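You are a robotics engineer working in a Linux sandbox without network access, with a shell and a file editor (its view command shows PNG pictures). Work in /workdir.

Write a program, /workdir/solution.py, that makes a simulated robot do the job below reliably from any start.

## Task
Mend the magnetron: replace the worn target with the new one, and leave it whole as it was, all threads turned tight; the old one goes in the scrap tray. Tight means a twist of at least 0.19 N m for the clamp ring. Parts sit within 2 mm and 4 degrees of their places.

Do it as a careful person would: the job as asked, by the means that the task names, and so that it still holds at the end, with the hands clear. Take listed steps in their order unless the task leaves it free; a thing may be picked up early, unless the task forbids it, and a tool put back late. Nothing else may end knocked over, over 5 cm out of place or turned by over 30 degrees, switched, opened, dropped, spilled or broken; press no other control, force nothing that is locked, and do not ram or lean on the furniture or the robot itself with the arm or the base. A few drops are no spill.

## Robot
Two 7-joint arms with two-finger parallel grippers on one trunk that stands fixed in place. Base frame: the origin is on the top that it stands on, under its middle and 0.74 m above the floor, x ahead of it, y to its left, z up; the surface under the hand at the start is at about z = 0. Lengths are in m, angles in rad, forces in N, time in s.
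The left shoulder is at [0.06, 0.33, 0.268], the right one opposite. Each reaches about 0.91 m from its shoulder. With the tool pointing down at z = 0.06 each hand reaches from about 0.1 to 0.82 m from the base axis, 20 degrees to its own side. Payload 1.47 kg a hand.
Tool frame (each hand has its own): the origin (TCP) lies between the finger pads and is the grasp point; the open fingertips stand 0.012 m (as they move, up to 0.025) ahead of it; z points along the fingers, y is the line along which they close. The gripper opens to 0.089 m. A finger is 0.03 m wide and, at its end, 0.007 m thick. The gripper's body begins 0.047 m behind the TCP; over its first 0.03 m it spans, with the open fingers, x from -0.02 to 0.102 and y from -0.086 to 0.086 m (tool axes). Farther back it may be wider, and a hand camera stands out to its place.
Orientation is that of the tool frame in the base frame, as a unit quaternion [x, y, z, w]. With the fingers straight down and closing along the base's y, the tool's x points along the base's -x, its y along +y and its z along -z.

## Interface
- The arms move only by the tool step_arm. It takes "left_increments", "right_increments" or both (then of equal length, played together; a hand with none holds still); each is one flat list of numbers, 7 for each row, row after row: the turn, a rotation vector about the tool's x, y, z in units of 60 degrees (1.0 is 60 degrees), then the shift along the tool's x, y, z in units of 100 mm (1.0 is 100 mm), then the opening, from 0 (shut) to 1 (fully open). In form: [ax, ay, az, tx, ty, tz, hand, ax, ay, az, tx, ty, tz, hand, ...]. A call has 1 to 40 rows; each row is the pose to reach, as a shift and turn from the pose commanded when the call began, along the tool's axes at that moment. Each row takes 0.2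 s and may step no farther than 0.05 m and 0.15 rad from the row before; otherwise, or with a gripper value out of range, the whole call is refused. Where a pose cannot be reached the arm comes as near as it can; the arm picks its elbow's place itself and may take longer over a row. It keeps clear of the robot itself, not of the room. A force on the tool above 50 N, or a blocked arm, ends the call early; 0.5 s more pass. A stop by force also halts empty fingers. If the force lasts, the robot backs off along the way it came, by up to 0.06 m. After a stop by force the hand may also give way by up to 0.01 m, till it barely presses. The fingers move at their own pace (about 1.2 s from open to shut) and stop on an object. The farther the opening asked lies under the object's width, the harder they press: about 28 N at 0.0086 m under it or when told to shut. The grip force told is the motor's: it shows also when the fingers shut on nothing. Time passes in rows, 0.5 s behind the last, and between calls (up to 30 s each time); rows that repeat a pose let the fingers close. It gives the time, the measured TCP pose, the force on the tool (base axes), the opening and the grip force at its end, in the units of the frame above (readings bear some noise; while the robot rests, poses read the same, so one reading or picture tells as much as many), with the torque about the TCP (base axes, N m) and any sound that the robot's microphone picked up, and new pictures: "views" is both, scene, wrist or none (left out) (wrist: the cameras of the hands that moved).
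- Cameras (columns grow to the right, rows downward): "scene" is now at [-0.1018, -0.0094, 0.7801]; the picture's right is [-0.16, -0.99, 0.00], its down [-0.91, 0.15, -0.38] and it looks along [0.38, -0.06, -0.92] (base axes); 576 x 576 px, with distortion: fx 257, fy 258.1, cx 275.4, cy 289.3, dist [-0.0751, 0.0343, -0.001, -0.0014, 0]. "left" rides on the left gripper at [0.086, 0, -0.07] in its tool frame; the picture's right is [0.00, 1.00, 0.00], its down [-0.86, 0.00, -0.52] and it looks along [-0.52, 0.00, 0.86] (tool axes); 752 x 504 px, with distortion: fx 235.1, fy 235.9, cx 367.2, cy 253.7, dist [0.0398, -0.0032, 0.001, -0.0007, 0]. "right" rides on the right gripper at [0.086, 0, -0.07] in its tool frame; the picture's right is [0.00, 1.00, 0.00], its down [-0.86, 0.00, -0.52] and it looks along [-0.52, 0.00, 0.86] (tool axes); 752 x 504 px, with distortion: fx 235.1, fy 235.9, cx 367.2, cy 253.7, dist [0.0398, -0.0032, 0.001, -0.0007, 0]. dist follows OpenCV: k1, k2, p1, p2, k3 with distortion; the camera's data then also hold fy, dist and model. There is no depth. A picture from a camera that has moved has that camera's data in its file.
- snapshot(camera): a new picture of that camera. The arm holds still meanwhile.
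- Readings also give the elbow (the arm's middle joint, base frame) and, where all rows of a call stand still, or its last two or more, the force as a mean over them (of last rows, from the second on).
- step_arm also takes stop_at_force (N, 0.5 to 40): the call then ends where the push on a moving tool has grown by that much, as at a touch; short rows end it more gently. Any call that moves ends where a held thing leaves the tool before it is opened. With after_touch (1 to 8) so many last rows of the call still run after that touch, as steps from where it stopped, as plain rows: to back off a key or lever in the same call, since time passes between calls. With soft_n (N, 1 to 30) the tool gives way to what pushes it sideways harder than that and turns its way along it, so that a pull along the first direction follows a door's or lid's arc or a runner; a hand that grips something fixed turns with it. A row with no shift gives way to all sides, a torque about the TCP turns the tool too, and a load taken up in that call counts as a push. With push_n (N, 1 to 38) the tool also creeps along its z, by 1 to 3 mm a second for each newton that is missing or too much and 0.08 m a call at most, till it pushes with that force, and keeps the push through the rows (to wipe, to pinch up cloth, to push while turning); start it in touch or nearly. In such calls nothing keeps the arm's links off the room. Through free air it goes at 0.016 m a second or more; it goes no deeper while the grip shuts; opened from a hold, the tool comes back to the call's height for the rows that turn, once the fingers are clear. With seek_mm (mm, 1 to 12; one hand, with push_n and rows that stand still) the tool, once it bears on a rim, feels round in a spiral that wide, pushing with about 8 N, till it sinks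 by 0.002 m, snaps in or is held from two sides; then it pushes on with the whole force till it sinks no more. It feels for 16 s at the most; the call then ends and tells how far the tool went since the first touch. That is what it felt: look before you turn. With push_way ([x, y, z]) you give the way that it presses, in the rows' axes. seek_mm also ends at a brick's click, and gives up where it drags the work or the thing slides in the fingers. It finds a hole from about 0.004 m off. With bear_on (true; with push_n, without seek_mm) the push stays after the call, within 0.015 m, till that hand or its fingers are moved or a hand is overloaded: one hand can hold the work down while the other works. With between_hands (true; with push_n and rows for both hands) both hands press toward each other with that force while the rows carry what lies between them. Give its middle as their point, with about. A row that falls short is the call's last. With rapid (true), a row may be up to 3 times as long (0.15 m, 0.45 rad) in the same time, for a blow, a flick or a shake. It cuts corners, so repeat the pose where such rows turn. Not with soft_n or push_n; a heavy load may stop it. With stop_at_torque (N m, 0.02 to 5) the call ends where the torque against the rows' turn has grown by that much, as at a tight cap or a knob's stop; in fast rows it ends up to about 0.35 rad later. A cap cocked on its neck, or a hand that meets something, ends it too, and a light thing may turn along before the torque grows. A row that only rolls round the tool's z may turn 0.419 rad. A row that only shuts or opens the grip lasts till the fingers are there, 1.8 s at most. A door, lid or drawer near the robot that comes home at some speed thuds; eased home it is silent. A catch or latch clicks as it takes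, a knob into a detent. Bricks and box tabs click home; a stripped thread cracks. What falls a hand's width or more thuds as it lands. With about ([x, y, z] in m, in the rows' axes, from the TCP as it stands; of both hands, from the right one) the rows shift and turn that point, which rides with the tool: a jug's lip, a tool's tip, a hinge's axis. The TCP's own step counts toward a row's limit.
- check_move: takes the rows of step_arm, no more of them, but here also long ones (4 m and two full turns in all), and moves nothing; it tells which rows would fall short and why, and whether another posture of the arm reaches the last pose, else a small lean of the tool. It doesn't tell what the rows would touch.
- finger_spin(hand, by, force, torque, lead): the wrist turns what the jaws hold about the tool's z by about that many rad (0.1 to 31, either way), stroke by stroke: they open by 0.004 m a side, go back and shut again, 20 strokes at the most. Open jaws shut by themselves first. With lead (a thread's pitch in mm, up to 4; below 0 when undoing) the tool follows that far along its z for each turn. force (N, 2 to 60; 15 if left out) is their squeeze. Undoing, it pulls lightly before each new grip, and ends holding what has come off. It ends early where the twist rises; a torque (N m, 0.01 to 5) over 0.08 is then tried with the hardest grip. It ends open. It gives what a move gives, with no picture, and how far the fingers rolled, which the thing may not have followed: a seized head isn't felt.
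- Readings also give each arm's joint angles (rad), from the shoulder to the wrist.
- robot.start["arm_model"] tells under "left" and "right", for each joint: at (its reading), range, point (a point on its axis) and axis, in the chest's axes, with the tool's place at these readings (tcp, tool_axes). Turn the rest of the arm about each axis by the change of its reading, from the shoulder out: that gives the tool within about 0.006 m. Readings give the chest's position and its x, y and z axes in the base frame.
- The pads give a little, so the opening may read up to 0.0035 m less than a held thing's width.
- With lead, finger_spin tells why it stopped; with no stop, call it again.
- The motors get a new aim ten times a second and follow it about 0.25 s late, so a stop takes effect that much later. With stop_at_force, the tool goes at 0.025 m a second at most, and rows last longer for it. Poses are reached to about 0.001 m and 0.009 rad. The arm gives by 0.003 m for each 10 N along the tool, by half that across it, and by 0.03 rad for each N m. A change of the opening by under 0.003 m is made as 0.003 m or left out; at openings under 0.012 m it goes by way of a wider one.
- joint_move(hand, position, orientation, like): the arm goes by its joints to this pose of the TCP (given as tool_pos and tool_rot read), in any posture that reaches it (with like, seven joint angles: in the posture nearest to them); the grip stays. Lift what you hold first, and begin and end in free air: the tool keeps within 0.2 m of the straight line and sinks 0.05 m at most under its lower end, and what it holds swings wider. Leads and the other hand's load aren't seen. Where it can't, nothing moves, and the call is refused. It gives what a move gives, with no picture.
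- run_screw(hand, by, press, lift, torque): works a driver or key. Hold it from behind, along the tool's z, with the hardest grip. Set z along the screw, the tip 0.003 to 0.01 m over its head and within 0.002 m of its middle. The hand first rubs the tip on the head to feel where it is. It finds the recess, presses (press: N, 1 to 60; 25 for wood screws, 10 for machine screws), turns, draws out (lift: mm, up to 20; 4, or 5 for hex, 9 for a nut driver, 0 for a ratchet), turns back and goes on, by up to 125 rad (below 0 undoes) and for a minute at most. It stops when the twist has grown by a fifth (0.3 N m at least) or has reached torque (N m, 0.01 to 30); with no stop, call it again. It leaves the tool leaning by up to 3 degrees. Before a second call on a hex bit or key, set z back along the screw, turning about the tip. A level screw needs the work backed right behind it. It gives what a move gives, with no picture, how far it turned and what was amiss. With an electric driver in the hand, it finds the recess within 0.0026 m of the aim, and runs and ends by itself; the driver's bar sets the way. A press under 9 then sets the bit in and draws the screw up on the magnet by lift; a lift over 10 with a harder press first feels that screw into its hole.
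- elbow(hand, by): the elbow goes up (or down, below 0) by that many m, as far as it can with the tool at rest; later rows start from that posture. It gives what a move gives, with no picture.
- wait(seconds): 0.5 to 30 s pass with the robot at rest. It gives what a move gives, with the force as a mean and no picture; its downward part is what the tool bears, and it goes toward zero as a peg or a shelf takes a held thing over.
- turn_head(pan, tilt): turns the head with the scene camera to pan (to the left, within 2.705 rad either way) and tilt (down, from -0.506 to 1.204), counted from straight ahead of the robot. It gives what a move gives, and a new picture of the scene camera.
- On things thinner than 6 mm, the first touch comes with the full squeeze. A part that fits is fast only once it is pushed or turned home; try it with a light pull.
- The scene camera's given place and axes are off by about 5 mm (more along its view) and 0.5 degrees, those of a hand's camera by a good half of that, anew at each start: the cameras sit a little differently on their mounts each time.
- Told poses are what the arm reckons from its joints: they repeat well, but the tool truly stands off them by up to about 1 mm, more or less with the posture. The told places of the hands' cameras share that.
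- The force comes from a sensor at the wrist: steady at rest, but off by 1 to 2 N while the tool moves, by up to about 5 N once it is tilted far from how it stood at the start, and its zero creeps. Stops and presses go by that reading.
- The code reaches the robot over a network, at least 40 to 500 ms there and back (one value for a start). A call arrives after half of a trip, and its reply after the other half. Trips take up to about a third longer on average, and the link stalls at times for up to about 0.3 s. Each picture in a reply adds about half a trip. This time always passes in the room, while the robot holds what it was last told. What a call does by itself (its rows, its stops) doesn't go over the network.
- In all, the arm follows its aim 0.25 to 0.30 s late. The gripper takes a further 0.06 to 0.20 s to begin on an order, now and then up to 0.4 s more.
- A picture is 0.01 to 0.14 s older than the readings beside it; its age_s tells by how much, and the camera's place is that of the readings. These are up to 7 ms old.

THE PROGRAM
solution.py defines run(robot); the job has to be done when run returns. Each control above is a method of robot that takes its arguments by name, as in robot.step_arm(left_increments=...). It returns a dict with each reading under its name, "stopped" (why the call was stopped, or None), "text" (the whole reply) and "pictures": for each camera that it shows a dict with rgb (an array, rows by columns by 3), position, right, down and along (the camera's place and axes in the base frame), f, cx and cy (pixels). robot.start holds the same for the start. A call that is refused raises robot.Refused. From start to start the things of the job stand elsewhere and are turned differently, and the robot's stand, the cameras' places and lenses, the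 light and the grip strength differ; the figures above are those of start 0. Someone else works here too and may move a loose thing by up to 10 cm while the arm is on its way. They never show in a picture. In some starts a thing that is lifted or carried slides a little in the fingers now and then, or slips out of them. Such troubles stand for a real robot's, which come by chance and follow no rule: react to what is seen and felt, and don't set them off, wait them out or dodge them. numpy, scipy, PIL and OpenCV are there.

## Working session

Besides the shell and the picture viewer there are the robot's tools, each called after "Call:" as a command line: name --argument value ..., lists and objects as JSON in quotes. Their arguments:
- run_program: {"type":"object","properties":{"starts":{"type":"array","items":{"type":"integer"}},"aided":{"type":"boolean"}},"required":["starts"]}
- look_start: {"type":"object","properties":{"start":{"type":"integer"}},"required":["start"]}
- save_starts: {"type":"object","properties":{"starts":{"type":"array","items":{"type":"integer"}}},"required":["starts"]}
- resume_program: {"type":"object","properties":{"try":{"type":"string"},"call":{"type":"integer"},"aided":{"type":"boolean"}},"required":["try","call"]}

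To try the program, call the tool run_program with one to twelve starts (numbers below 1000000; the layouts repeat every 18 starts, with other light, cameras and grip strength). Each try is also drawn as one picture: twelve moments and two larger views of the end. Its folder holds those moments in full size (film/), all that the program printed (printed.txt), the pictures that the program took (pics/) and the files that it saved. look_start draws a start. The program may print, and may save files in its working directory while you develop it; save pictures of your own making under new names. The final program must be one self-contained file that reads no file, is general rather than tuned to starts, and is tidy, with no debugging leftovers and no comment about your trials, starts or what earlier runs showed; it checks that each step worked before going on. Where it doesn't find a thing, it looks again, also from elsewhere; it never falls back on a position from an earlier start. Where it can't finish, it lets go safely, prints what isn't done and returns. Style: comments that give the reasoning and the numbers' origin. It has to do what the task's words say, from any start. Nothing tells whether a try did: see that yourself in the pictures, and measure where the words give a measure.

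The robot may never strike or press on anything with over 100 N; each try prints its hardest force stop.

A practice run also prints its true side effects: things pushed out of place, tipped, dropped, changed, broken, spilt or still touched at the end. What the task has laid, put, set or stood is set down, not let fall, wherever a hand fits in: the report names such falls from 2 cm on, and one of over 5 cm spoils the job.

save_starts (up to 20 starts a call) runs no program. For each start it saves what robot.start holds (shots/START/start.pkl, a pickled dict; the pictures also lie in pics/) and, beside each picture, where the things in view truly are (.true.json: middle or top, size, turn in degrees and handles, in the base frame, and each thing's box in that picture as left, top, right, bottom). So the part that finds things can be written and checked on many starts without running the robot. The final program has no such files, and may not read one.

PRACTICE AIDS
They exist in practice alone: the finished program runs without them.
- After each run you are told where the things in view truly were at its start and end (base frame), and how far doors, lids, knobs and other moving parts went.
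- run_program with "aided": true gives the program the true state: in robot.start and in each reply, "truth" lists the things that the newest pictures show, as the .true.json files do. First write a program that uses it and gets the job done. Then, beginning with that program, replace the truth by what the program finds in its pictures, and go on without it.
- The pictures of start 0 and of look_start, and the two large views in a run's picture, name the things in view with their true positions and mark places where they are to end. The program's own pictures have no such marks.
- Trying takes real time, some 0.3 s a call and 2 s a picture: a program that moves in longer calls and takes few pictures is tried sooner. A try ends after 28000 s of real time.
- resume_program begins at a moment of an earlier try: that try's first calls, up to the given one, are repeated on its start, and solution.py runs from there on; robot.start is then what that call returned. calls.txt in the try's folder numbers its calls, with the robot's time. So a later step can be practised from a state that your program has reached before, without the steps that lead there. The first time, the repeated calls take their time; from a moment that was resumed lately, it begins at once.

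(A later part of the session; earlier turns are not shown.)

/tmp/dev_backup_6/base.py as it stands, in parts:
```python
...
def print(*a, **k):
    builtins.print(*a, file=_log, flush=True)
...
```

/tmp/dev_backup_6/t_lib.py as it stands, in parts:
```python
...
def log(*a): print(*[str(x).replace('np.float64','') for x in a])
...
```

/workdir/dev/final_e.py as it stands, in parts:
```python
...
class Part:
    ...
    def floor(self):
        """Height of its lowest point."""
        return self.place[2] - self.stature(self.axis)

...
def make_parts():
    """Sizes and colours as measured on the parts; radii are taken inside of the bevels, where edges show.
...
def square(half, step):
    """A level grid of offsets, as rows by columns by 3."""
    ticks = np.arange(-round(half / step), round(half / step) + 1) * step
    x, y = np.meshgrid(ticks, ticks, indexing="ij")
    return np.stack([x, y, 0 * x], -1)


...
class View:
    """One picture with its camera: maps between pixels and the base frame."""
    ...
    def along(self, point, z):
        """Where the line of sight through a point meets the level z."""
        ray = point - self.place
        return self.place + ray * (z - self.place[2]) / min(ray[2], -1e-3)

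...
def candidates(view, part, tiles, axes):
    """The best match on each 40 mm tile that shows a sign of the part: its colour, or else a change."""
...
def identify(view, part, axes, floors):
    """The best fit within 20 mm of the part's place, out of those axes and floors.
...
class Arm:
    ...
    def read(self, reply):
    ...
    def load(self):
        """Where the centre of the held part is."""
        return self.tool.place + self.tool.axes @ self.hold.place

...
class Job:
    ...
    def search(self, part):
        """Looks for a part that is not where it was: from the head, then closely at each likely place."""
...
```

Call:
run_program --starts '[8001,8002,8003,8004,8005,8006,8007,8008,8009,8010,8011,8012]'

```text
start 8001: the program ran to its end; ended at 2656 s after 1490 calls; force stops 0; side effects: none; picture: runs/045_start8001/film.png
truly, at the start (base frame, m): new target middle [0.184, 0.054, 0.023], turned -75.0 degrees; clamp ring middle [0.15, 0.2, 0.121], turned -90.0 degrees; ground shield middle [0.15, 0.2, 0.11], turned -90.0 degrees; worn target middle [0.15, 0.2, 0.123], turned -90.0 degrees; leaflet middle [0.406, 0.26, 0.133], turned -101.0 degrees; scrap tray middle [0.19, 0.44, 0.011], turned -90.0 degrees; vacuum fitting middle [0.552, 0.644, 0.02], turned -93.0 degrees; swab tub middle [0.548, 0.738, 0.069], turned -93.0 degrees; target rest middle [0.181, 0.053, 0.009], turned -75.0 degrees
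truly, at the end (base frame, m): new target middle [0.184, 0.054, 0.023], turned -75.0 degrees; clamp ring middle [0.4, -0.16, 0.009], turned -76.0 degrees; ground shield middle [0.318, -0.06, 0.025], turned -26.0 degrees; worn target middle [0.278, -0.181, 0.005], turned -175.0 degrees; leaflet middle [0.41, 0.259, 0.133], turned -102.0 degrees
Trouble: the worn target slipped out of the fingers.
Trouble: the worn target doesn't fill the grip as it should.
Trouble: the worn target slipped out of the fingers.
Trouble: the worn target doesn't fill the grip as it should.
Trouble: the worn target doesn't fill the grip as it should.
Trouble: the worn target is out of both arms' reach.
Trouble: the worn target doesn't fill the grip as it should.
Trouble: the worn target has been moved.
Trouble: the left arm falls short.
Trouble: the worn target slipped out of the fingers.
Trouble: the worn target slipped out of the fingers.
Trouble: the worn target is not where it was.
Trouble: the worn target doesn't fill the grip as it should.
Trouble: the worn target has been moved.
Trouble: the worn target has been moved.
Trouble: the worn target has been moved.
Trouble: the worn target doesn't fill the grip as it should.
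Trouble: the worn target has been moved.
Trouble: the worn target doesn't fill the grip as it should.
Trouble: the worn target doesn't fill the grip as it should.
Stopped: the worn target doesn't fill the grip as it should. Not done: scrapping the worn target, fitting the new target, tightening the clamp ring on it, pressing the shield home.

start 8002: the program ran to its end; ended at 691 s after 385 calls; force stops 0; side effects: none; picture: runs/045_start8002/film.png
truly, at the start (base frame, m): new target middle [0.097, -0.215, 0.023], turned -122.0 degrees; clamp ring middle [0.15, 0.0, 0.121], turned -90.0 degrees; ground shield middle [0.15, 0.0, 0.11], turned -90.0 degrees; worn target middle [0.15, 0.0, 0.123], turned -90.0 degrees; scrap top [0.19, 0.24, 0.004], turned -90.0 degrees; leaflet middle [0.492, -0.118, 0.133], turned -91.0 degrees; scrap tray middle [0.19, 0.24, 0.011], turned -90.0 degrees; vacuum fitting middle [0.552, 0.444, 0.02], turned -93.0 degrees
truly, at the end (base frame, m): new target middle [0.15, 0.0, 0.123], turned -142.0 degrees; clamp ring middle [0.15, 0.0, 0.121], turned -117.0 degrees; ground shield middle [0.15, 0.0, 0.11], turned -91.0 degrees; worn target middle [0.183, 0.244, 0.009], turned -135.0 degrees; scrap top [0.19, 0.24, 0.004], turned -90.0 degrees; leaflet middle [0.492, -0.118, 0.133], turned -91.0 degrees
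Trouble: the new target is out of reach.
The clamp ring takes a twist of 0.31 N m.
The shield is home, within 0.0 mm of its old height.

start 8003: the program ran to its end; ended at 796 s after 400 calls; force stops 0; side effects: none; picture: runs/045_start8003/film.png
truly, at the start (base frame, m): new target middle [0.155, -0.049, 0.023], turned -65.0 degrees; clamp ring middle [0.15, 0.2, 0.121], turned -90.0 degrees; ground shield middle [0.15, 0.2, 0.11], turned -90.0 degrees; worn target middle [0.15, 0.2, 0.123], turned -90.0 degrees; scrap top [0.19, 0.44, 0.004], turned -90.0 degrees; leaflet middle [0.419, 0.253, 0.133], turned -96.0 degrees; swab tub middle [0.548, 0.738, 0.069], turned -93.0 degrees; vacuum fitting middle [0.552, 0.644, 0.02], turned -93.0 degrees; scrap tray middle [0.19, 0.44, 0.011], turned -90.0 degrees; target rest middle [0.153, -0.05, 0.009], turned -65.0 degrees
truly, at the end (base frame, m): new target middle [0.15, 0.2, 0.123], turned -142.0 degrees; clamp ring middle [0.15, 0.2, 0.121], turned 157.0 degrees; ground shield middle [0.15, 0.2, 0.11], turned -92.0 degrees; worn target middle [0.202, 0.46, 0.009], turned -30.0 degrees; scrap top [0.19, 0.44, 0.004], turned -90.0 degrees
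Trouble: the clamp ring is not where it was.
The clamp ring takes a twist of 0.33 N m.
The shield is home, within 0.2 mm of its old height.

start 8004: the program ran to its end; ended at 696 s after 367 calls; force stops 0; side effects: none; picture: runs/045_start8004/film.png
truly, at the start (base frame, m): new target middle [0.273, -0.355, 0.023], turned -93.0 degrees; clamp ring middle [0.15, -0.2, 0.121], turned -90.0 degrees; ground shield middle [0.15, -0.2, 0.11], turned -90.0 degrees; worn target middle [0.15, -0.2, 0.123], turned -90.0 degrees; scrap top [0.19, 0.04, 0.004], turned -90.0 degrees; leaflet middle [0.467, -0.257, 0.133], turned -100.0 degrees; scrap tray middle [0.19, 0.04, 0.011], turned -90.0 degrees; target rest middle [0.27, -0.355, 0.009], turned -93.0 degrees
truly, at the end (base frame, m): new target middle [0.15, -0.2, 0.123], turned -138.0 degrees; clamp ring middle [0.15, -0.2, 0.121], turned -120.0 degrees; ground shield middle [0.15, -0.2, 0.11], turned -90.0 degrees; worn target middle [0.199, 0.044, 0.009], turned -45.0 degrees; scrap top [0.19, 0.04, 0.004], turned -90.0 degrees; swab tub middle [0.548, 0.338, 0.069], turned -93.0 degrees
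Trouble: the new target is out of reach.
The clamp ring takes a twist of 0.31 N m.
The shield is home, within 0.3 mm of its old height.

start 8005: the program ran to its end; ended at 1237 s after 551 calls; force stops 0; side effects: none; picture: runs/045_start8005/film.png
truly, at the start (base frame, m): new target middle [0.16, 0.031, 0.023], turned -62.0 degrees; clamp ring middle [0.15, 0.2, 0.121], turned -90.0 degrees; ground shield middle [0.15, 0.2, 0.11], turned -90.0 degrees; worn target middle [0.15, 0.2, 0.123], turned -90.0 degrees; leaflet middle [0.463, 0.3, 0.133], turned -95.0 degrees; scrap tray middle [0.19, 0.44, 0.011], turned -90.0 degrees; vacuum fitting middle [0.552, 0.644, 0.02], turned -93.0 degrees; target rest middle [0.158, 0.03, 0.009], turned -62.0 degrees; swab tub middle [0.548, 0.738, 0.069], turned -93.0 degrees
truly, at the end (base frame, m): new target middle [0.15, 0.2, 0.123], turned -136.0 degrees; clamp ring middle [0.15, 0.2, 0.121], turned -129.0 degrees; ground shield middle [0.15, 0.2, 0.11], turned -87.0 degrees; worn target middle [0.201, 0.456, 0.009], turned -22.0 degrees; scrap top [0.19, 0.439, 0.004], turned -90.0 degrees
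Trouble: the worn target slipped out of the fingers.
Trouble: the worn target slipped out of the fingers.
Trouble: the worn target is not where it was.
The clamp ring takes a twist of 0.31 N m.
The shield is home, within 0.2 mm of its old height.

start 8006: the program ran to its end; ended at 752 s after 381 calls; force stops 0; side effects: none; picture: runs/045_start8006/film.png
truly, at the start (base frame, m): new target middle [0.158, -0.039, 0.023], turned -62.0 degrees; clamp ring middle [0.15, 0.2, 0.121], turned -90.0 degrees; ground shield middle [0.15, 0.2, 0.11], turned -90.0 degrees; worn target middle [0.15, 0.2, 0.123], turned -90.0 degrees; scrap top [0.19, 0.44, 0.004], turned -90.0 degrees; leaflet middle [0.466, 0.252, 0.133], turned -100.0 degrees; target rest middle [0.155, -0.041, 0.009], turned -62.0 degrees; scrap tray middle [0.19, 0.44, 0.011], turned -90.0 degrees
truly, at the end (base frame, m): new target middle [0.15, 0.2, 0.123], turned -134.0 degrees; clamp ring middle [0.15, 0.2, 0.121], turned -126.0 degrees; ground shield middle [0.15, 0.2, 0.11], turned -126.0 degrees; worn target middle [0.198, 0.46, 0.009], turned -32.0 degrees; scrap top [0.19, 0.44, 0.004], turned -90.0 degrees
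Trouble: the shield slipped out of the fingers.
The clamp ring takes a twist of 0.31 N m.
The shield is home, within 0.1 mm of its old height.

start 8007: the program ran to its end; ended at 875 s after 394 calls; force stops 0; side effects: none; picture: runs/045_start8007/film.png
truly, at the start (base frame, m): new target middle [0.227, 0.002, 0.023], turned -95.0 degrees; clamp ring middle [0.15, 0.2, 0.121], turned -90.0 degrees; ground shield middle [0.15, 0.2, 0.11], turned -90.0 degrees; worn target middle [0.15, 0.2, 0.123], turned -90.0 degrees; scrap top [0.19, 0.44, 0.004], turned -90.0 degrees; leaflet middle [0.418, 0.315, 0.133], turned -106.0 degrees; vacuum fitting middle [0.552, 0.644, 0.02], turned -93.0 degrees; swab tub middle [0.548, 0.738, 0.069], turned -93.0 degrees; scrap tray middle [0.19, 0.44, 0.011], turned -90.0 degrees; target rest middle [0.224, 0.002, 0.009], turned -95.0 degrees
truly, at the end (base frame, m): new target middle [0.15, 0.2, 0.123], turned -169.0 degrees; clamp ring middle [0.15, 0.2, 0.121], turned -129.0 degrees; ground shield middle [0.15, 0.2, 0.11], turned 44.0 degrees; worn target middle [0.201, 0.465, 0.009], turned -30.0 degrees; scrap top [0.189, 0.442, 0.004], turned -90.0 degrees
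The clamp ring takes a twist of 0.32 N m.
Trouble: the shield is not where it was.
The shield is home, within 0.0 mm of its old height.

start 8008: the program ran to its end; ended at 713 s after 401 calls; force stops 0; side effects: none; picture: runs/045_start8008/film.png
truly, at the start (base frame, m): new target middle [0.242, -0.345, 0.023], turned -112.0 degrees; clamp ring middle [0.15, -0.1, 0.121], turned -90.0 degrees; ground shield middle [0.15, -0.1, 0.11], turned -90.0 degrees; worn target middle [0.15, -0.1, 0.123], turned -90.0 degrees; scrap top [0.19, 0.14, 0.004], turned -90.0 degrees; leaflet middle [0.487, -0.231, 0.133], turned -94.0 degrees; scrap tray middle [0.19, 0.14, 0.011], turned -90.0 degrees; target rest middle [0.239, -0.344, 0.009], turned -112.0 degrees
truly, at the end (base frame, m): new target middle [0.15, -0.1, 0.123], turned 156.0 degrees; clamp ring middle [0.15, -0.1, 0.121], turned -122.0 degrees; ground shield middle [0.15, -0.1, 0.11], turned -94.0 degrees; worn target middle [0.186, 0.14, 0.009], turned -45.0 degrees; scrap top [0.19, 0.14, 0.004], turned -90.0 degrees; swab tub middle [0.548, 0.438, 0.069], turned -93.0 degrees
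Trouble: the new target slipped out of the fingers.
The clamp ring takes a twist of 0.32 N m.
The shield is home, within 0.1 mm of its old height.

start 8009: the program ran to its end; ended at 665 s after 345 calls; force stops 0; side effects: none; picture: runs/045_start8009/film.png
truly, at the start (base frame, m): new target middle [0.138, -0.027, 0.023], turned -127.0 degrees; clamp ring middle [0.15, 0.2, 0.121], turned -90.0 degrees; ground shield middle [0.15, 0.2, 0.11], turned -90.0 degrees; worn target middle [0.15, 0.2, 0.123], turned -90.0 degrees; scrap top [0.19, 0.44, 0.004], turned -90.0 degrees; leaflet middle [0.447, 0.226, 0.133], turned -81.0 degrees; scrap tray middle [0.19, 0.44, 0.011], turned -90.0 degrees; vacuum fitting middle [0.552, 0.644, 0.02], turned -93.0 degrees; swab tub middle [0.548, 0.738, 0.069], turned -93.0 degrees
truly, at the end (base frame, m): new target middle [0.15, 0.2, 0.123], turned 160.0 degrees; clamp ring middle [0.15, 0.2, 0.121], turned -111.0 degrees; ground shield middle [0.15, 0.2, 0.11], turned -92.0 degrees; worn target middle [0.203, 0.461, 0.009], turned -30.0 degrees; scrap top [0.19, 0.44, 0.004], turned -90.0 degrees
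The clamp ring takes a twist of 0.31 N m.
The shield is home, within 0.0 mm of its old height.

start 8010: the program ran to its end; ended at 662 s after 334 calls; force stops 0; side effects: none; picture: runs/045_start8010/film.png
truly, at the start (base frame, m): new target middle [0.273, -0.216, 0.023], turned -113.0 degrees; clamp ring middle [0.15, -0.1, 0.121], turned -90.0 degrees; ground shield middle [0.15, -0.1, 0.11], turned -90.0 degrees; worn target middle [0.15, -0.1, 0.123], turned -90.0 degrees; scrap top [0.19, 0.14, 0.004], turned -90.0 degrees; leaflet middle [0.487, -0.003, 0.133], turned -85.0 degrees; target rest middle [0.27, -0.215, 0.009], turned -113.0 degrees
truly, at the end (base frame, m): new target middle [0.15, -0.1, 0.123], turned -37.0 degrees; clamp ring middle [0.15, -0.1, 0.121], turned -111.0 degrees; ground shield middle [0.15, -0.1, 0.11], turned -90.0 degrees; worn target middle [0.194, 0.14, 0.009], turned -45.0 degrees; scrap top [0.19, 0.14, 0.004], turned -90.0 degrees; swab tub middle [0.548, 0.438, 0.069], turned -93.0 degrees
The clamp ring takes a twist of 0.30 N m.
The shield is home, within 0.2 mm of its old height.

start 8011: the program ran to its end; ended at 651 s after 339 calls; force stops 0; side effects: none; picture: runs/045_start8011/film.png
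truly, at the start (base frame, m): new target middle [0.126, 0.045, 0.023], turned -64.0 degrees; clamp ring middle [0.15, 0.2, 0.121], turned -90.0 degrees; ground shield middle [0.15, 0.2, 0.11], turned -90.0 degrees; worn target middle [0.15, 0.2, 0.123], turned -90.0 degrees; scrap top [0.19, 0.44, 0.004], turned -90.0 degrees; leaflet middle [0.435, 0.263, 0.133], turned -77.0 degrees; scrap tray middle [0.19, 0.44, 0.011], turned -90.0 degrees; vacuum fitting middle [0.552, 0.644, 0.02], turned -93.0 degrees; swab tub middle [0.548, 0.738, 0.069], turned -93.0 degrees; target rest middle [0.124, 0.044, 0.009], turned -64.0 degrees
truly, at the end (base frame, m): new target middle [0.15, 0.2, 0.123], turned -138.0 degrees; clamp ring middle [0.15, 0.2, 0.121], turned -110.0 degrees; ground shield middle [0.15, 0.2, 0.11], turned -88.0 degrees; worn target middle [0.202, 0.456, 0.009], turned -32.0 degrees; scrap top [0.19, 0.44, 0.004], turned -90.0 degrees
The clamp ring takes a twist of 0.30 N m.
The shield is home, within 0.2 mm of its old height.

start 8012: the program ran to its end; ended at 836 s after 413 calls; force stops 0; side effects: none; picture: runs/045_start8012/film.png
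truly, at the start (base frame, m): new target middle [0.219, -0.363, 0.023], turned -56.0 degrees; clamp ring middle [0.15, -0.2, 0.121], turned -90.0 degrees; ground shield middle [0.15, -0.2, 0.11], turned -90.0 degrees; worn target middle [0.15, -0.2, 0.123], turned -90.0 degrees; scrap top [0.19, 0.04, 0.004], turned -90.0 degrees; leaflet middle [0.476, -0.313, 0.133], turned -98.0 degrees; target rest middle [0.216, -0.365, 0.009], turned -56.0 degrees; scrap tray middle [0.19, 0.04, 0.011], turned -90.0 degrees
truly, at the end (base frame, m): new target middle [0.15, -0.2, 0.123], turned -102.0 degrees; clamp ring middle [0.15, -0.2, 0.121], turned -111.0 degrees; ground shield middle [0.15, -0.2, 0.11], turned -92.0 degrees; worn target middle [0.191, 0.04, 0.009], turned -45.0 degrees; scrap top [0.19, 0.04, 0.004], turned -90.0 degrees; swab tub middle [0.548, 0.338, 0.069], turned -93.0 degrees
Trouble: the new target is out of reach.
The clamp ring takes a twist of 0.30 N m.
The shield is home, within 0.1 mm of its old height.
```

```bash
cd /workdir && cmp solution.py dev/final_e.py && ls runs/045_start8001 runs/045_start8001/film && ls runs/045_start8001/pics | grep png | tr '\n' ' ' && head -5 runs/045_start8001/calls.txt && wc -l runs/045_start8001/calls.txt
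```

```text
runs/045_start8001:
calls.txt
film
film.png
pics
printed.txt
solution.py

runs/045_start8001/film:
00_0s.png
01_70s.png
02_197s.png
03_381s.png
04_626s.png
05_896s.png
06_1208s.png
07_1694s.png
08_1885s.png
09_2011s.png
10_2381s.png
11_2656s.png
000_left.png 000_right.png 000_scene.png 005_left.png 010_right.png 014_scene.png 037_right.png 040_right.png 069_right.png 087_right.png 098_right.png 1008_scene.png 1017_right.png 1026_right.png 1028_right.png 1042_right.png 1053_right.png 1055_right.png 1068_right.png 1079_right.png 1081_right.png 1101_scene.png 1108_right.png 1117_right.png 1119_right.png 1130_right.png 1143_left.png 1145_left.png 1157_scene.png 1164_right.png 1173_right.png 1175_right.png 1188_right.png 1201_left.png 1203_left.png 1218_scene.png 1225_right.png 1233_right.png 1241_right.png 1249_right.png 1259_right.png 1267_right.png 1276_right.png 1279_right.png 1290_right.png 1303_left.png 1314_left.png 1325_left.png 1336_left.png 1339_left.png 1353_scene.png 1360_right.png 1368_right.png 1376_right.png 1384_right.png 1394_right.png 1402_right.png 1411_right.png 1413_right.png 1425_right.png 1438_left.png 1449_left.png 1451_left.png 1465_scene.png 1472_right.png 1480_right.png 1488_right.png 1496_right.png 1506_right.png 1514_right.png 1523_right.png 1525_right.png 1537_right.png 1550_left.png 1552_left.png 173_right.png 208_scene.png 219_right.png 256_left.png 258_left.png 274_scene.png 285_right.png 313_left.png 315_left.png 334_scene.png 373_left.png 389_left.png 391_left.png 407_scene.png 446_left.png 478_left.png 480_left.png 495_scene.png 530_left.png 621_scene.png 662_left.png 677_right.png 685_right.png 694_right.png 702_right.png 710_right.png 750_left.png 759_left.png 761_left.png 776_scene.png 817_left.png 832_right.png 840_right.png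 848_right.png 856_right.png 865_right.png 877_left.png 885_left.png 898_right.png 906_right.png 945_left.png 955_left.png 957_left.png 967_left.png 969_left.png 988_left.png 990_left.png 1 1.4 s step_arm
2 3.3 s step_arm
3 7.2 s joint_move
4 8.3 s step_arm
5 11.1 s joint_move
1490 runs/045_start8001/calls.txt
```

View /workdir/runs/045_start8001/film.png

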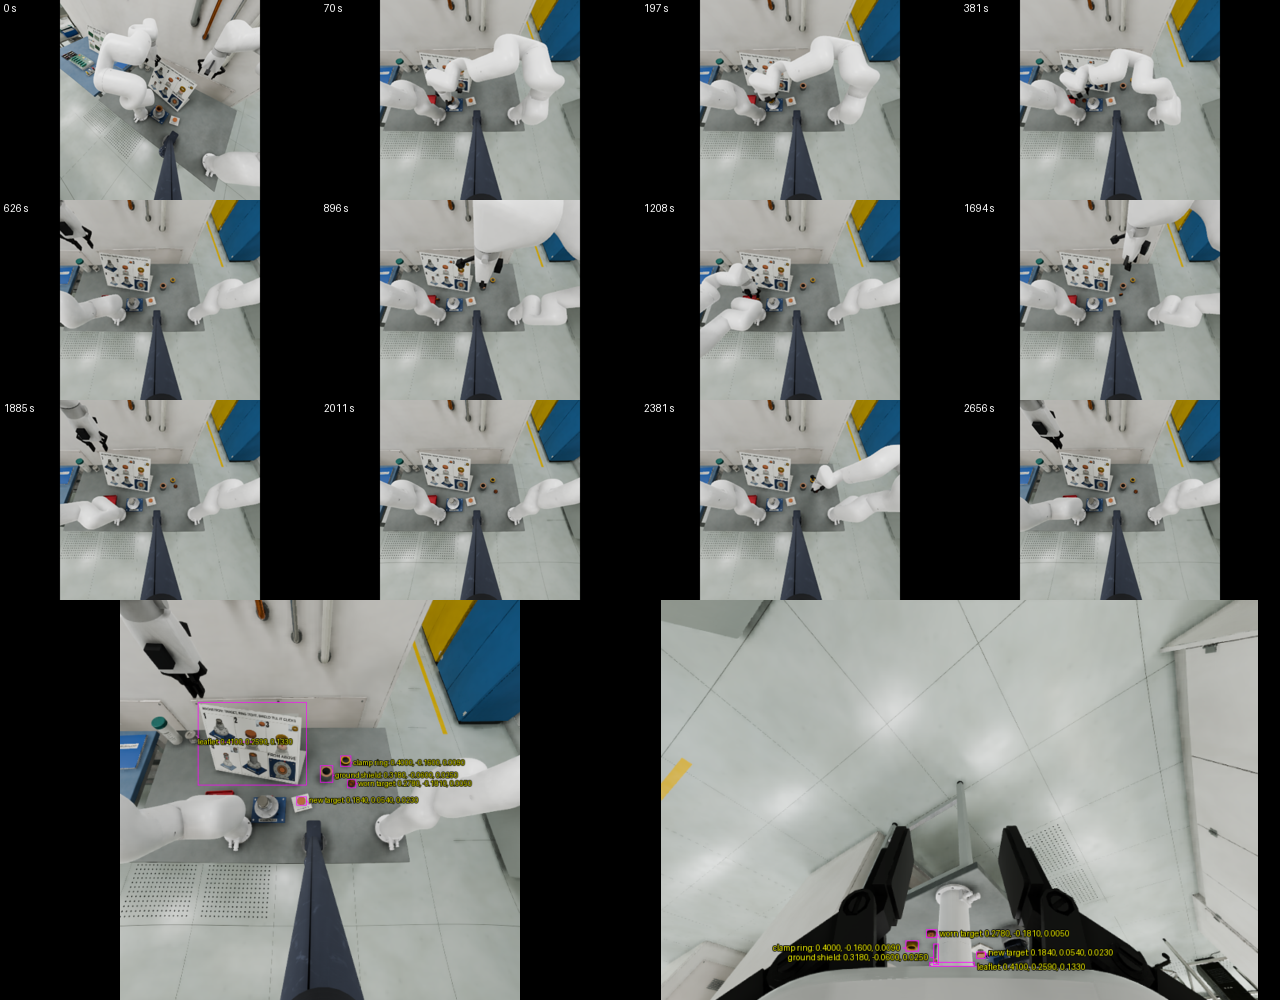

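```bash
cd /workdir && python3 - <<'E'
import cv2,numpy as np,json
d='runs/045_start8001/pics/'
names='219_right 256_left 258_left 285_right 315_left 391_left 480_left 761_left 957_left 969_left 990_left 1145_left 1203_left 1339_left 1451_left 1552_left'.split()
tiles=[]
for n in names:
    im=cv2.imread(d+n+'.png'); im=cv2.resize(im,(470,315)); j=json.load(open(d+n+'.json'))
    cv2.putText(im,n,(5,20),0,0.6,(0,0,255),2); tiles.append(im)
    print(n,np.round(j['position'],4),np.round(j['along'],2))
cv2.imwrite('/tmp/m8001.png',np.vstack([np.hstack(tiles[i:i+4]) for i in range(0,16,4)]))
E
cat runs/045_start8001/pics/1552_left.json
```

```text
219_right [0.2744 0.3334 0.1546] [-0.45 -0.26 -0.86]
256_left [0.2802 0.3838 0.1098] [-0.61 -0.61 -0.51]
258_left [0.2813 0.3829 0.0649] [-0.61 -0.61 -0.51]
285_right [0.2739 0.3295 0.155 ] [-0.44 -0.26 -0.86]
315_left [0.1882 0.294  0.1573] [-0.18 -0.18 -0.97]
391_left [0.3274 0.3667 0.0886] [-0.87 -0.06 -0.48]
480_left [0.3268 0.3641 0.0886] [-0.87 -0.05 -0.48]
761_left [0.2994 0.3539 0.1156] [-0.71 -0.03 -0.7 ]
957_left [0.1944 0.4618 0.0932] [ 0.02 -0.86 -0.5 ]
969_left [0.1925 0.3751 0.1763] [ 0.01 -0.04 -1.  ]
990_left [0.1944 0.3454 0.1834] [ 0.01 -0.25 -0.97]
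1145_left [ 0.3212 -0.2607  0.1092] [-0.26  0.45 -0.85]
1203_left [ 0.3761 -0.1832  0.127 ] [-0.52  0.   -0.86]
1339_left [ 0.3613 -0.2317  0.1277] [-0.45  0.26 -0.85]
1451_left [ 0.3615 -0.2324  0.1268] [-0.45  0.26 -0.85]
1552_left [ 0.3745 -0.1837  0.1277] [-0.51  0.   -0.86]
{"position": [0.3745, -0.1837, 0.1277], "right": [-0.0004, -1.0, -0.0025], "down": [-0.8574, -0.0009, 0.5146], "along": [-0.5146, 0.0023, -0.8574], "f": 235.1, "cx": 367.2, "cy": 253.7, "fy": 235.9, "dist": [0.0398, -0.0032, 0.001, -0.0007, 0], "model": "radial", "age_s": 0.037}
```

View /tmp/m8001.png

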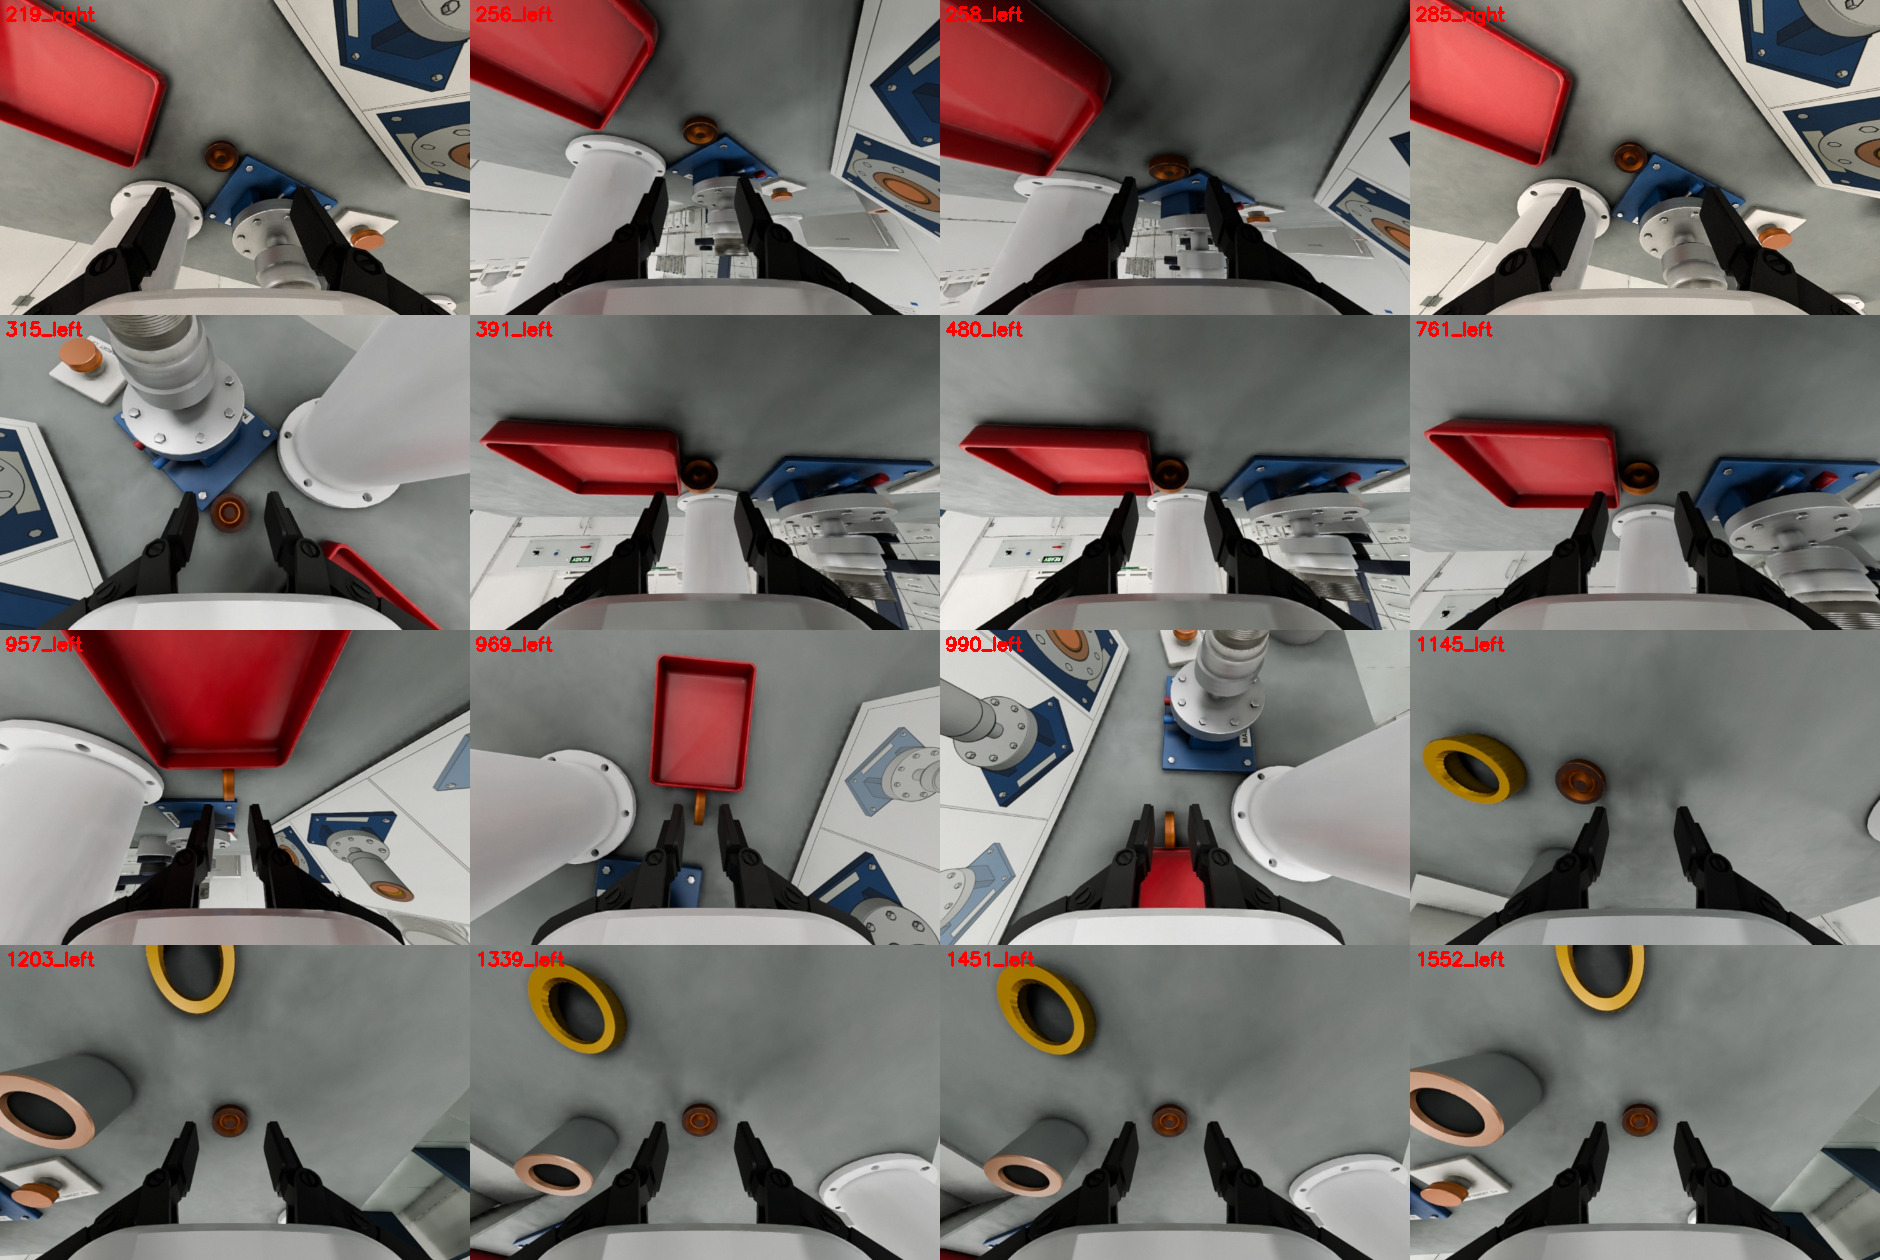

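```bash
cd /workdir && cat > /tmp/rep.py <<'E'
import sys,json,cv2,numpy as np
sys.path.insert(0,'/workdir')
import importlib.util
sp=importlib.util.spec_from_file_location('S','/workdir/dev/final_e.py'); S=importlib.util.module_from_spec(sp); sys.modules['S']=S; sp.loader.exec_module(S)
np.set_printoptions(precision=1,suppress=True)
d='runs/045_start8001/pics/'
def view(n):
    j=json.load(open(d+n+'.json')); j['rgb']=cv2.imread(d+n+'.png')[...,::-1]; return S.View(j)
for n,near in [('1119_right',(.32,-.18)),('1130_right',(.34,-.24)),('1143_left',(.278,-.181)),('1145_left',(.34,-.24)),('1145_left',(.278,-.181)),('1164_right',(.3,-.2)),('1188_right',(.278,-.181)),('1201_left',(.278,-.181)),('1203_left',(.278,-.181)),('1339_left',(.278,-.181)),('1552_left',(.278,-.181))]:
    v=view(n); p=S.make_parts()[2]
    tiles=S.square(0.16,0.04).reshape(-1,3)+[.3,-.2,0]
    c=sorted(S.candidates(v,p,tiles,[S.UP]),key=lambda f:-f.score)
    p.place,p.axis=c[0].place,S.UP
    f=S.identify(v,p,[S.UP],[-.01,0,.01])
    print(n,v.place*1000,'cand',c[0].place*1000,round(c[0].score,2),'fit',f.place*1000,round(f.score,2),np.degrees(np.arccos(f.axis[2])).round(),'on ground',v.along(f.place,.005)*1000)
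E
python3 /tmp/rep.py; python3 - <<'E'
import cv2,numpy as np
d='/workdir/runs/045_start8001/pics/'
names='1068_right 1081_right 1108_right 1119_right 1130_right 1143_left 1145_left 1164_right'.split()
tiles=[]
for n in names:
    im=cv2.imread(d+n+'.png'); im=cv2.resize(im,(470,315)); cv2.putText(im,n,(5,20),0,0.6,(0,0,255),2); tiles.append(im)
cv2.imwrite('/tmp/m8001b.png',np.vstack([np.hstack(tiles[i:i+4]) for i in range(0,8,4)]))
E
```

```text
1119_right [ 360.6 -162.6  112.8] cand [ 276.7 -188.3    5. ] 0.82 fit [ 278.  -187.7    7.3] 0.74 2.0 on ground [ 276.3 -188.2    5. ]
1130_right [ 363.2 -156.5  156.8] cand [ 281.7 -180.     5. ] 0.9 fit [ 281.4 -180.7    6.2] 0.87 4.0 on ground [ 280.7 -180.9    5. ]
1143_left [ 323.9 -257.   157.4] cand [ 278.3 -185.     5. ] 0.88 fit [ 277.8 -183.1    1.4] 0.95 4.0 on ground [ 278.9 -184.8    5. ]
1145_left [ 321.2 -260.7  109.2] cand [ 333.3 -186.7    5. ] 0.83 fit [ 333.4 -185.5    2.2] 0.97 2.0 on ground [ 333.1 -187.5    5. ]
1145_left [ 321.2 -260.7  109.2] cand [ 333.3 -186.7    5. ] 0.83 fit [ 333.4 -185.5    2.2] 0.97 2.0 on ground [ 333.1 -187.5    5. ]
1164_right [ 418.5 -146.1  154.9] cand [ 336.7 -183.3    5. ] 0.87 fit [ 337.  -182.5    6.3] 0.89 4.0 on ground [ 336.3 -182.8    5. ]
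1188_right [ 363.2 -156.7  157.2] cand [ 281.7 -180.     5. ] 0.89 fit [ 282.1 -180.5    7.2] 0.82 3.0 on ground [ 280.9 -180.8    5. ]
1201_left [ 366.9 -181.   158.7] cand [ 281.7 -183.3    5. ] 0.88 fit [ 278.9 -183.     1.4] 0.86 4.0 on ground [ 280.9 -182.9    5. ]
1203_left [ 376.1 -183.2  127. ] cand [ 281.7 -183.3    5. ] 0.87 fit [ 280.  -183.     2.5] 0.78 2.0 on ground [ 281.9 -183.     5. ]
1339_left [ 361.3 -231.7  127.7] cand [ 280. -185.    5.] 0.87 fit [ 278.5 -184.2    3.2] 0.79 2.0 on ground [ 279.7 -184.9    5. ]
1552_left [ 374.5 -183.7  127.7] cand [ 280.  -183.3    5. ] 0.87 fit [ 278.2 -183.5    1.3] 0.79 3.0 on ground [ 281.  -183.5    5. ]
```

View /tmp/m8001b.png

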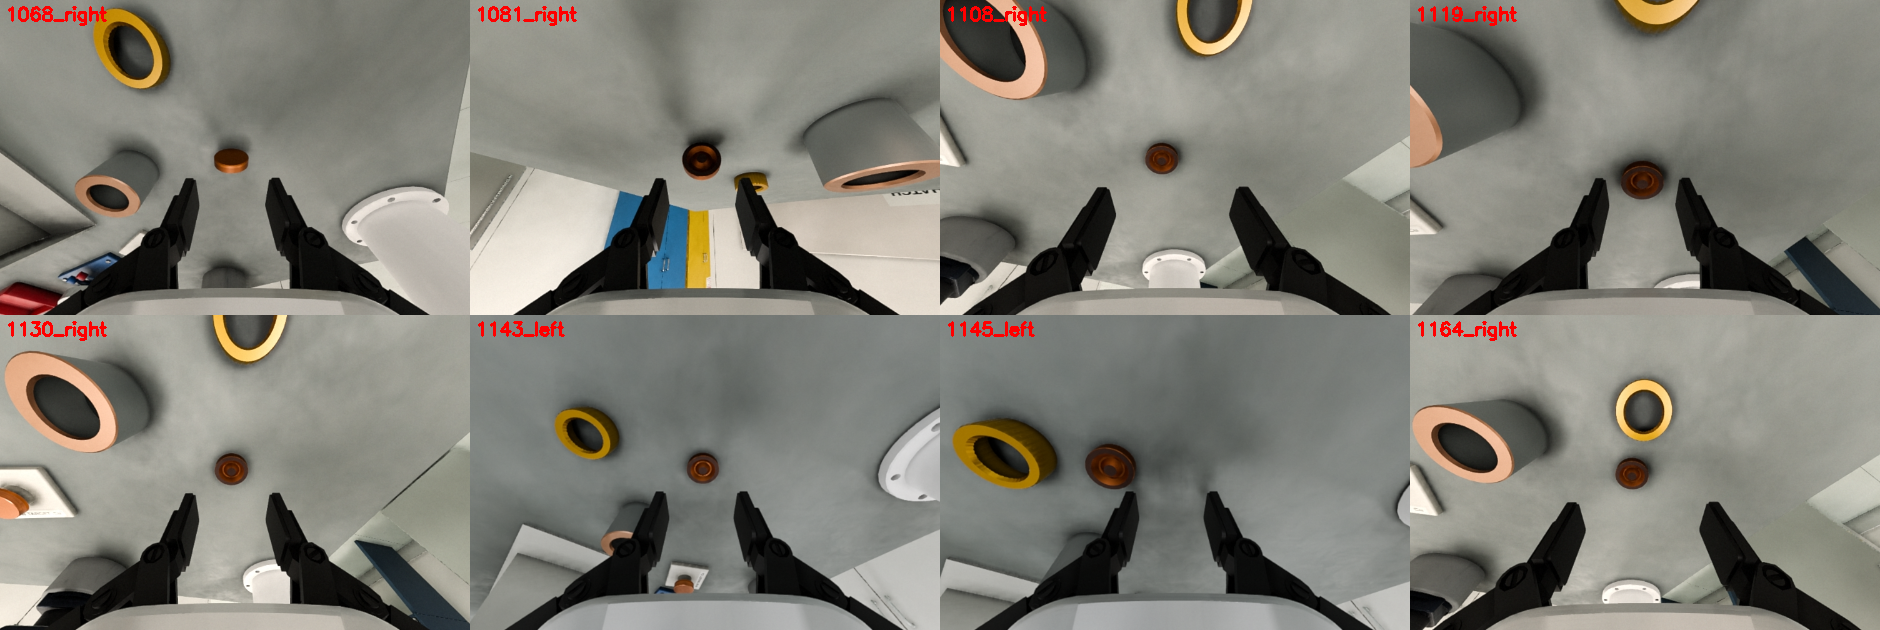

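```bash
cd /workdir && cat > /tmp/rep2.py <<'E'
exec(open('/tmp/rep.py').read().split("for n,near")[0])
rng=np.random.default_rng(0)
for n in ('1143_left','1201_left'):
    v=view(n); out=[]
    for k in range(40):
        p=S.make_parts()[2]; dz=rng.uniform(-.002,.002)
        p.place,p.axis=np.array([.2807,-.1809,.005])+np.r_[rng.normal(0,.0015,2),dz],S.UP
        fl=p.floor()
        f=S.identify(v,p,[S.UP],[fl-.01,fl,fl+.01])
        out.append((round(f.place[2]*1000,1),round(f.score,2),round(float(np.degrees(np.arccos(f.axis[2]))))))
    print(n,sorted((float(a),b,c) for a,b,c in out))
E
python3 /tmp/rep2.py; python3 - <<'E'
import json,glob,re
d='/workdir/runs/045_start8001/pics/'
fs=sorted(glob.glob(d+'*_left.json'),key=lambda f:int(re.search(r'(\d+)_left',f).group(1)))
for f in fs:
    j=json.load(open(f)); print(f[len(d):-5],[round(x*1000) for x in j['position']],[round(x,2) for x in j['along']])
E
```

```text
1143_left [(-17.3, 0.6, 6), (-17.0, 0.58, 5), (1.3, 0.94, 4), (1.3, 0.94, 4), (1.3, 0.94, 4), (1.3, 0.95, 4), (1.3, 0.96, 4), (1.4, 0.94, 4), (1.4, 0.94, 4), (1.4, 0.94, 4), (1.4, 0.94, 4), (1.4, 0.95, 4), (1.4, 0.95, 4), (1.4, 0.95, 4), (1.4, 0.95, 4), (1.4, 0.95, 4), (1.4, 0.95, 4), (1.4, 0.95, 4), (1.4, 0.95, 4), (1.4, 0.96, 4), (1.4, 0.96, 4), (1.4, 0.96, 4), (1.5, 0.94, 4), (1.5, 0.95, 4), (1.5, 0.95, 4), (1.5, 0.95, 4), (1.5, 0.96, 4), (1.5, 0.96, 4), (1.5, 0.96, 4), (1.5, 0.96, 4), (1.5, 0.96, 4), (1.5, 0.96, 4), (1.5, 0.96, 4), (1.6, 0.93, 4), (1.6, 0.94, 4), (1.6, 0.95, 4), (1.6, 0.95, 4), (1.6, 0.96, 4), (1.6, 0.96, 4), (1.7, 0.94, 4)]
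1201_left [(1.0, 0.89, 5), (1.1, 0.87, 5), (1.1, 0.88, 4), (1.2, 0.87, 4), (1.2, 0.89, 4), (1.3, 0.87, 4), (1.3, 0.87, 4), (1.3, 0.87, 4), (1.3, 0.88, 4), (1.3, 0.88, 4), (1.3, 0.89, 4), (1.3, 0.89, 4), (1.4, 0.85, 4), (1.4, 0.86, 4), (1.4, 0.87, 4), (1.4, 0.87, 4), (1.4, 0.87, 4), (1.4, 0.88, 4), (1.4, 0.88, 4), (1.4, 0.88, 4), (1.4, 0.89, 4), (1.4, 0.89, 4), (1.4, 0.89, 4), (1.5, 0.84, 4), (1.5, 0.85, 4), (1.5, 0.86, 4), (1.5, 0.86, 4), (1.5, 0.87, 4), (1.5, 0.87, 4), (1.5, 0.87, 4), (1.5, 0.87, 4), (1.5, 0.88, 4), (1.5, 0.88, 4), (1.5, 0.88, 4), (1.5, 0.89, 4), (1.6, 0.86, 4), (1.6, 0.87, 4), (1.6, 0.87, 4), (1.6, 0.87, 4), (1.6, 0.88, 4)]
000_left [292, 433, 377] [0.52, -0.0, -0.86]
005_left [452, 329, 508] [-0.52, -0.0, -0.86]
256_left [280, 384, 110] [-0.61, -0.61, -0.51]
258_left [281, 383, 65] [-0.61, -0.61, -0.51]
313_left [191, 293, 199] [-0.18, -0.18, -0.97]
315_left [188, 294, 157] [-0.18, -0.18, -0.97]
373_left [204, 304, 200] [0.0, 0.05, -1.0]
389_left [325, 369, 106] [-0.87, -0.06, -0.48]
391_left [327, 367, 89] [-0.87, -0.06, -0.48]
446_left [204, 305, 200] [0.0, 0.04, -1.0]
478_left [324, 366, 106] [-0.87, -0.05, -0.48]
480_left [327, 364, 89] [-0.87, -0.05, -0.48]
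530_left [299, 342, 168] [-0.52, -0.0, -0.86]
662_left [195, 308, 302] [0.0, 0.05, -1.0]
750_left [174, 388, 201] [0.02, -0.04, -1.0]
759_left [300, 355, 136] [-0.71, -0.03, -0.7]
761_left [299, 354, 116] [-0.71, -0.03, -0.7]
817_left [195, 308, 301] [0.0, 0.04, -1.0]
877_left [279, 538, 168] [-0.45, -0.26, -0.86]
885_left [248, 537, 168] [-0.45, -0.26, -0.86]
945_left [175, 382, 201] [0.02, -0.04, -1.0]
955_left [193, 462, 120] [0.02, -0.86, -0.5]
957_left [194, 462, 93] [0.02, -0.86, -0.5]
967_left [195, 362, 203] [0.01, -0.04, -1.0]
969_left [192, 375, 176] [0.01, -0.04, -1.0]
988_left [197, 346, 208] [0.01, -0.25, -0.97]
990_left [194, 345, 183] [0.01, -0.25, -0.97]
1143_left [324, -257, 157] [-0.26, 0.45, -0.85]
1145_left [321, -261, 109] [-0.26, 0.45, -0.85]
1201_left [367, -181, 159] [-0.52, 0.0, -0.86]
1203_left [376, -183, 127] [-0.52, 0.0, -0.86]
1303_left [279, -268, 158] [0.0, 0.52, -0.86]
1314_left [350, -151, 175] [-0.45, -0.26, -0.86]
1325_left [244, -251, 175] [0.26, 0.45, -0.85]
1336_left [344, -235, 176] [-0.44, 0.26, -0.86]
1339_left [361, -232, 128] [-0.45, 0.26, -0.85]
1438_left [322, -256, 158] [-0.26, 0.45, -0.85]
1449_left [356, -236, 176] [-0.44, 0.26, -0.86]
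1451_left [362, -232, 127] [-0.45, 0.26, -0.85]
1550_left [366, -181, 158] [-0.51, 0.0, -0.86]
1552_left [374, -184, 128] [-0.51, 0.0, -0.86]
```

```bash
cd /workdir && cat dev/t_lib.py; ls dev; python3 - <<'E'
import glob,re,numpy as np
H,M=[],[]
for f in glob.glob('/workdir/runs/0[2-4]*/log.txt'):
    for l in open(f):
        if l.startswith('bias'):
            v=np.array(re.search(r'\[([^\]]*)\]',l).group(1).split(),float)
            (H if 'helper' in l else M).append((round(float(np.linalg.norm(v)),1),v.tolist(),l[5:15],f[14:-8]))
for n,A in (('helper',H),('main',M)):
    A.sort(); print(n,len(A),np.percentile([a[0] for a in A],[50,90,99])); [print('  ',a) for a in A[-6:]]
E
ls runs/*/dump_*.pkl 2>/dev/null | wc -l; df -h /workdir | tail -1; nproc; free -g | head -2
```

```text
import sys, glob, json, time, re, os, pickle, numpy as np, cv2
os.chdir('/tmp')
exec(open('/workdir/solution.py').read())
os.chdir('/workdir')
def log(*a): print(*[str(x).replace('np.float64','') for x in a])
def dump(*a): pass
def pic(f):
    d=json.load(open(f[:-4]+'.json')); d['rgb']=cv2.imread(f)[...,::-1].copy(); return d
PARTS={p.name:p for p in make_parts()}
def load(f):
    d=pickle.load(open(f,'rb')); p,A=d['tool']
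    v=View(d['picture'],Frame(p+A@(CAMERA-(d['bias'] if d.get('bias') is not None else 0)),A@d['camera_axes']))
    return d,v,d['truth'],PARTS[d['part']]
def tile(rgb,v,c,text,part=None,fit=None,half=0.05,size=200):
    u=v.pixels(np.array(c)); h=max(int(half/v.grain(np.array(c))),8); s=size/(2*h)
    img=cv2.copyMakeBorder(np.asarray(rgb),900,900,900,900,cv2.BORDER_CONSTANT)
    x,y=int(u[0]),int(u[1])
    im=cv2.resize(img[y+900-h:y+900+h,x+900-h:x+900+h],(size,size),interpolation=cv2.INTER_CUBIC)
    if fit:
      for q in v.pixels(fit.place+outline(part,fit.axis,v.place-fit.place,48)[0]):
        cv2.circle(im,tuple(((q+0.5-[x-h,y-h])*s).astype(int).tolist()),1,(0,255,255),-1)
    cv2.putText(im,text,(2,12),0,0.4,(255,255,0),1)
    return im
def sheet(tiles,name,n=8):
    while len(tiles)%n: tiles.append(tiles[0]*0)
    cv2.imwrite(name,np.vstack([np.hstack(tiles[i:i+n]) for i in range(0,len(tiles),n)])[...,::-1])
base.py
brief.sh
build.py
crops.py
dbg.py
e1.py
e10.py
e2.py
e3.py
e4.py
e5.py
e6.py
e7.py
e8.py
e9.py
ed.py
exp_drop.py
exp_geo.py
final_a.py
final_b.py
final_c.py
final_d.py
final_e.py
fk.py
kin0.py
lint.py
m4004.png
mem.log
memwatch.sh
mont.py
off.py
p0_head.py
p1_view.py
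p2_find.py
p3_arm.py
p4_job.py
shield_close.png
sum.sh
t_cover.py
t_eval.py
t_evalshow.py
t_fail.py
t_lib.py
t_mem.py
t_mem2.py
t_post.py
t_rest.py
t_survey.py
v1
v2
helper 31 [ 3.5   8.5  19.12]
   (7.5, [-3.7, -0.1, 6.5], 'of helper ', '042_start7109')
   (8.5, [-4.2, 0.2, 7.4], 'of helper ', '038_start4004')
   (8.5, [-4.1, -0.2, 7.4], 'of helper ', '038_start2008')
   (9.6, [-4.7, 0.0, 8.4], 'of helper ', '042_start7105')
   (13.1, [-6.6, -0.1, 11.3], 'of helper ', '042_start7107')
   (21.7, [-10.9, -0.7, 18.8], 'of helper ', '042_start7106')
main 231 [3.6 6.9 9.4]
   (8.4, [6.1, -0.5, -5.8], 'shield [ 6', '023_start28')
   (9.1, [-4.9, -2.4, 7.3], 'shield [-4', '041_start7004')
   (9.4, [-7.0, -0.2, 6.2], 'ring [-7. ', '020_start13')
   (9.4, [-5.5, -2.6, 7.2], 'clamp ring', '041_start7004')
   (10.6, [-5.1, 3.4, 8.7], 'clamp ring', '021_start1')
   (11.3, [-8.7, -1.7, 7.0], 'clamp ring', '021_start10')
4084
/dev/vda        252G   11G   71G  14% /
2
               total        used        free      shared  buff/cache   available
Mem:               3           0           3           0           0           3
```

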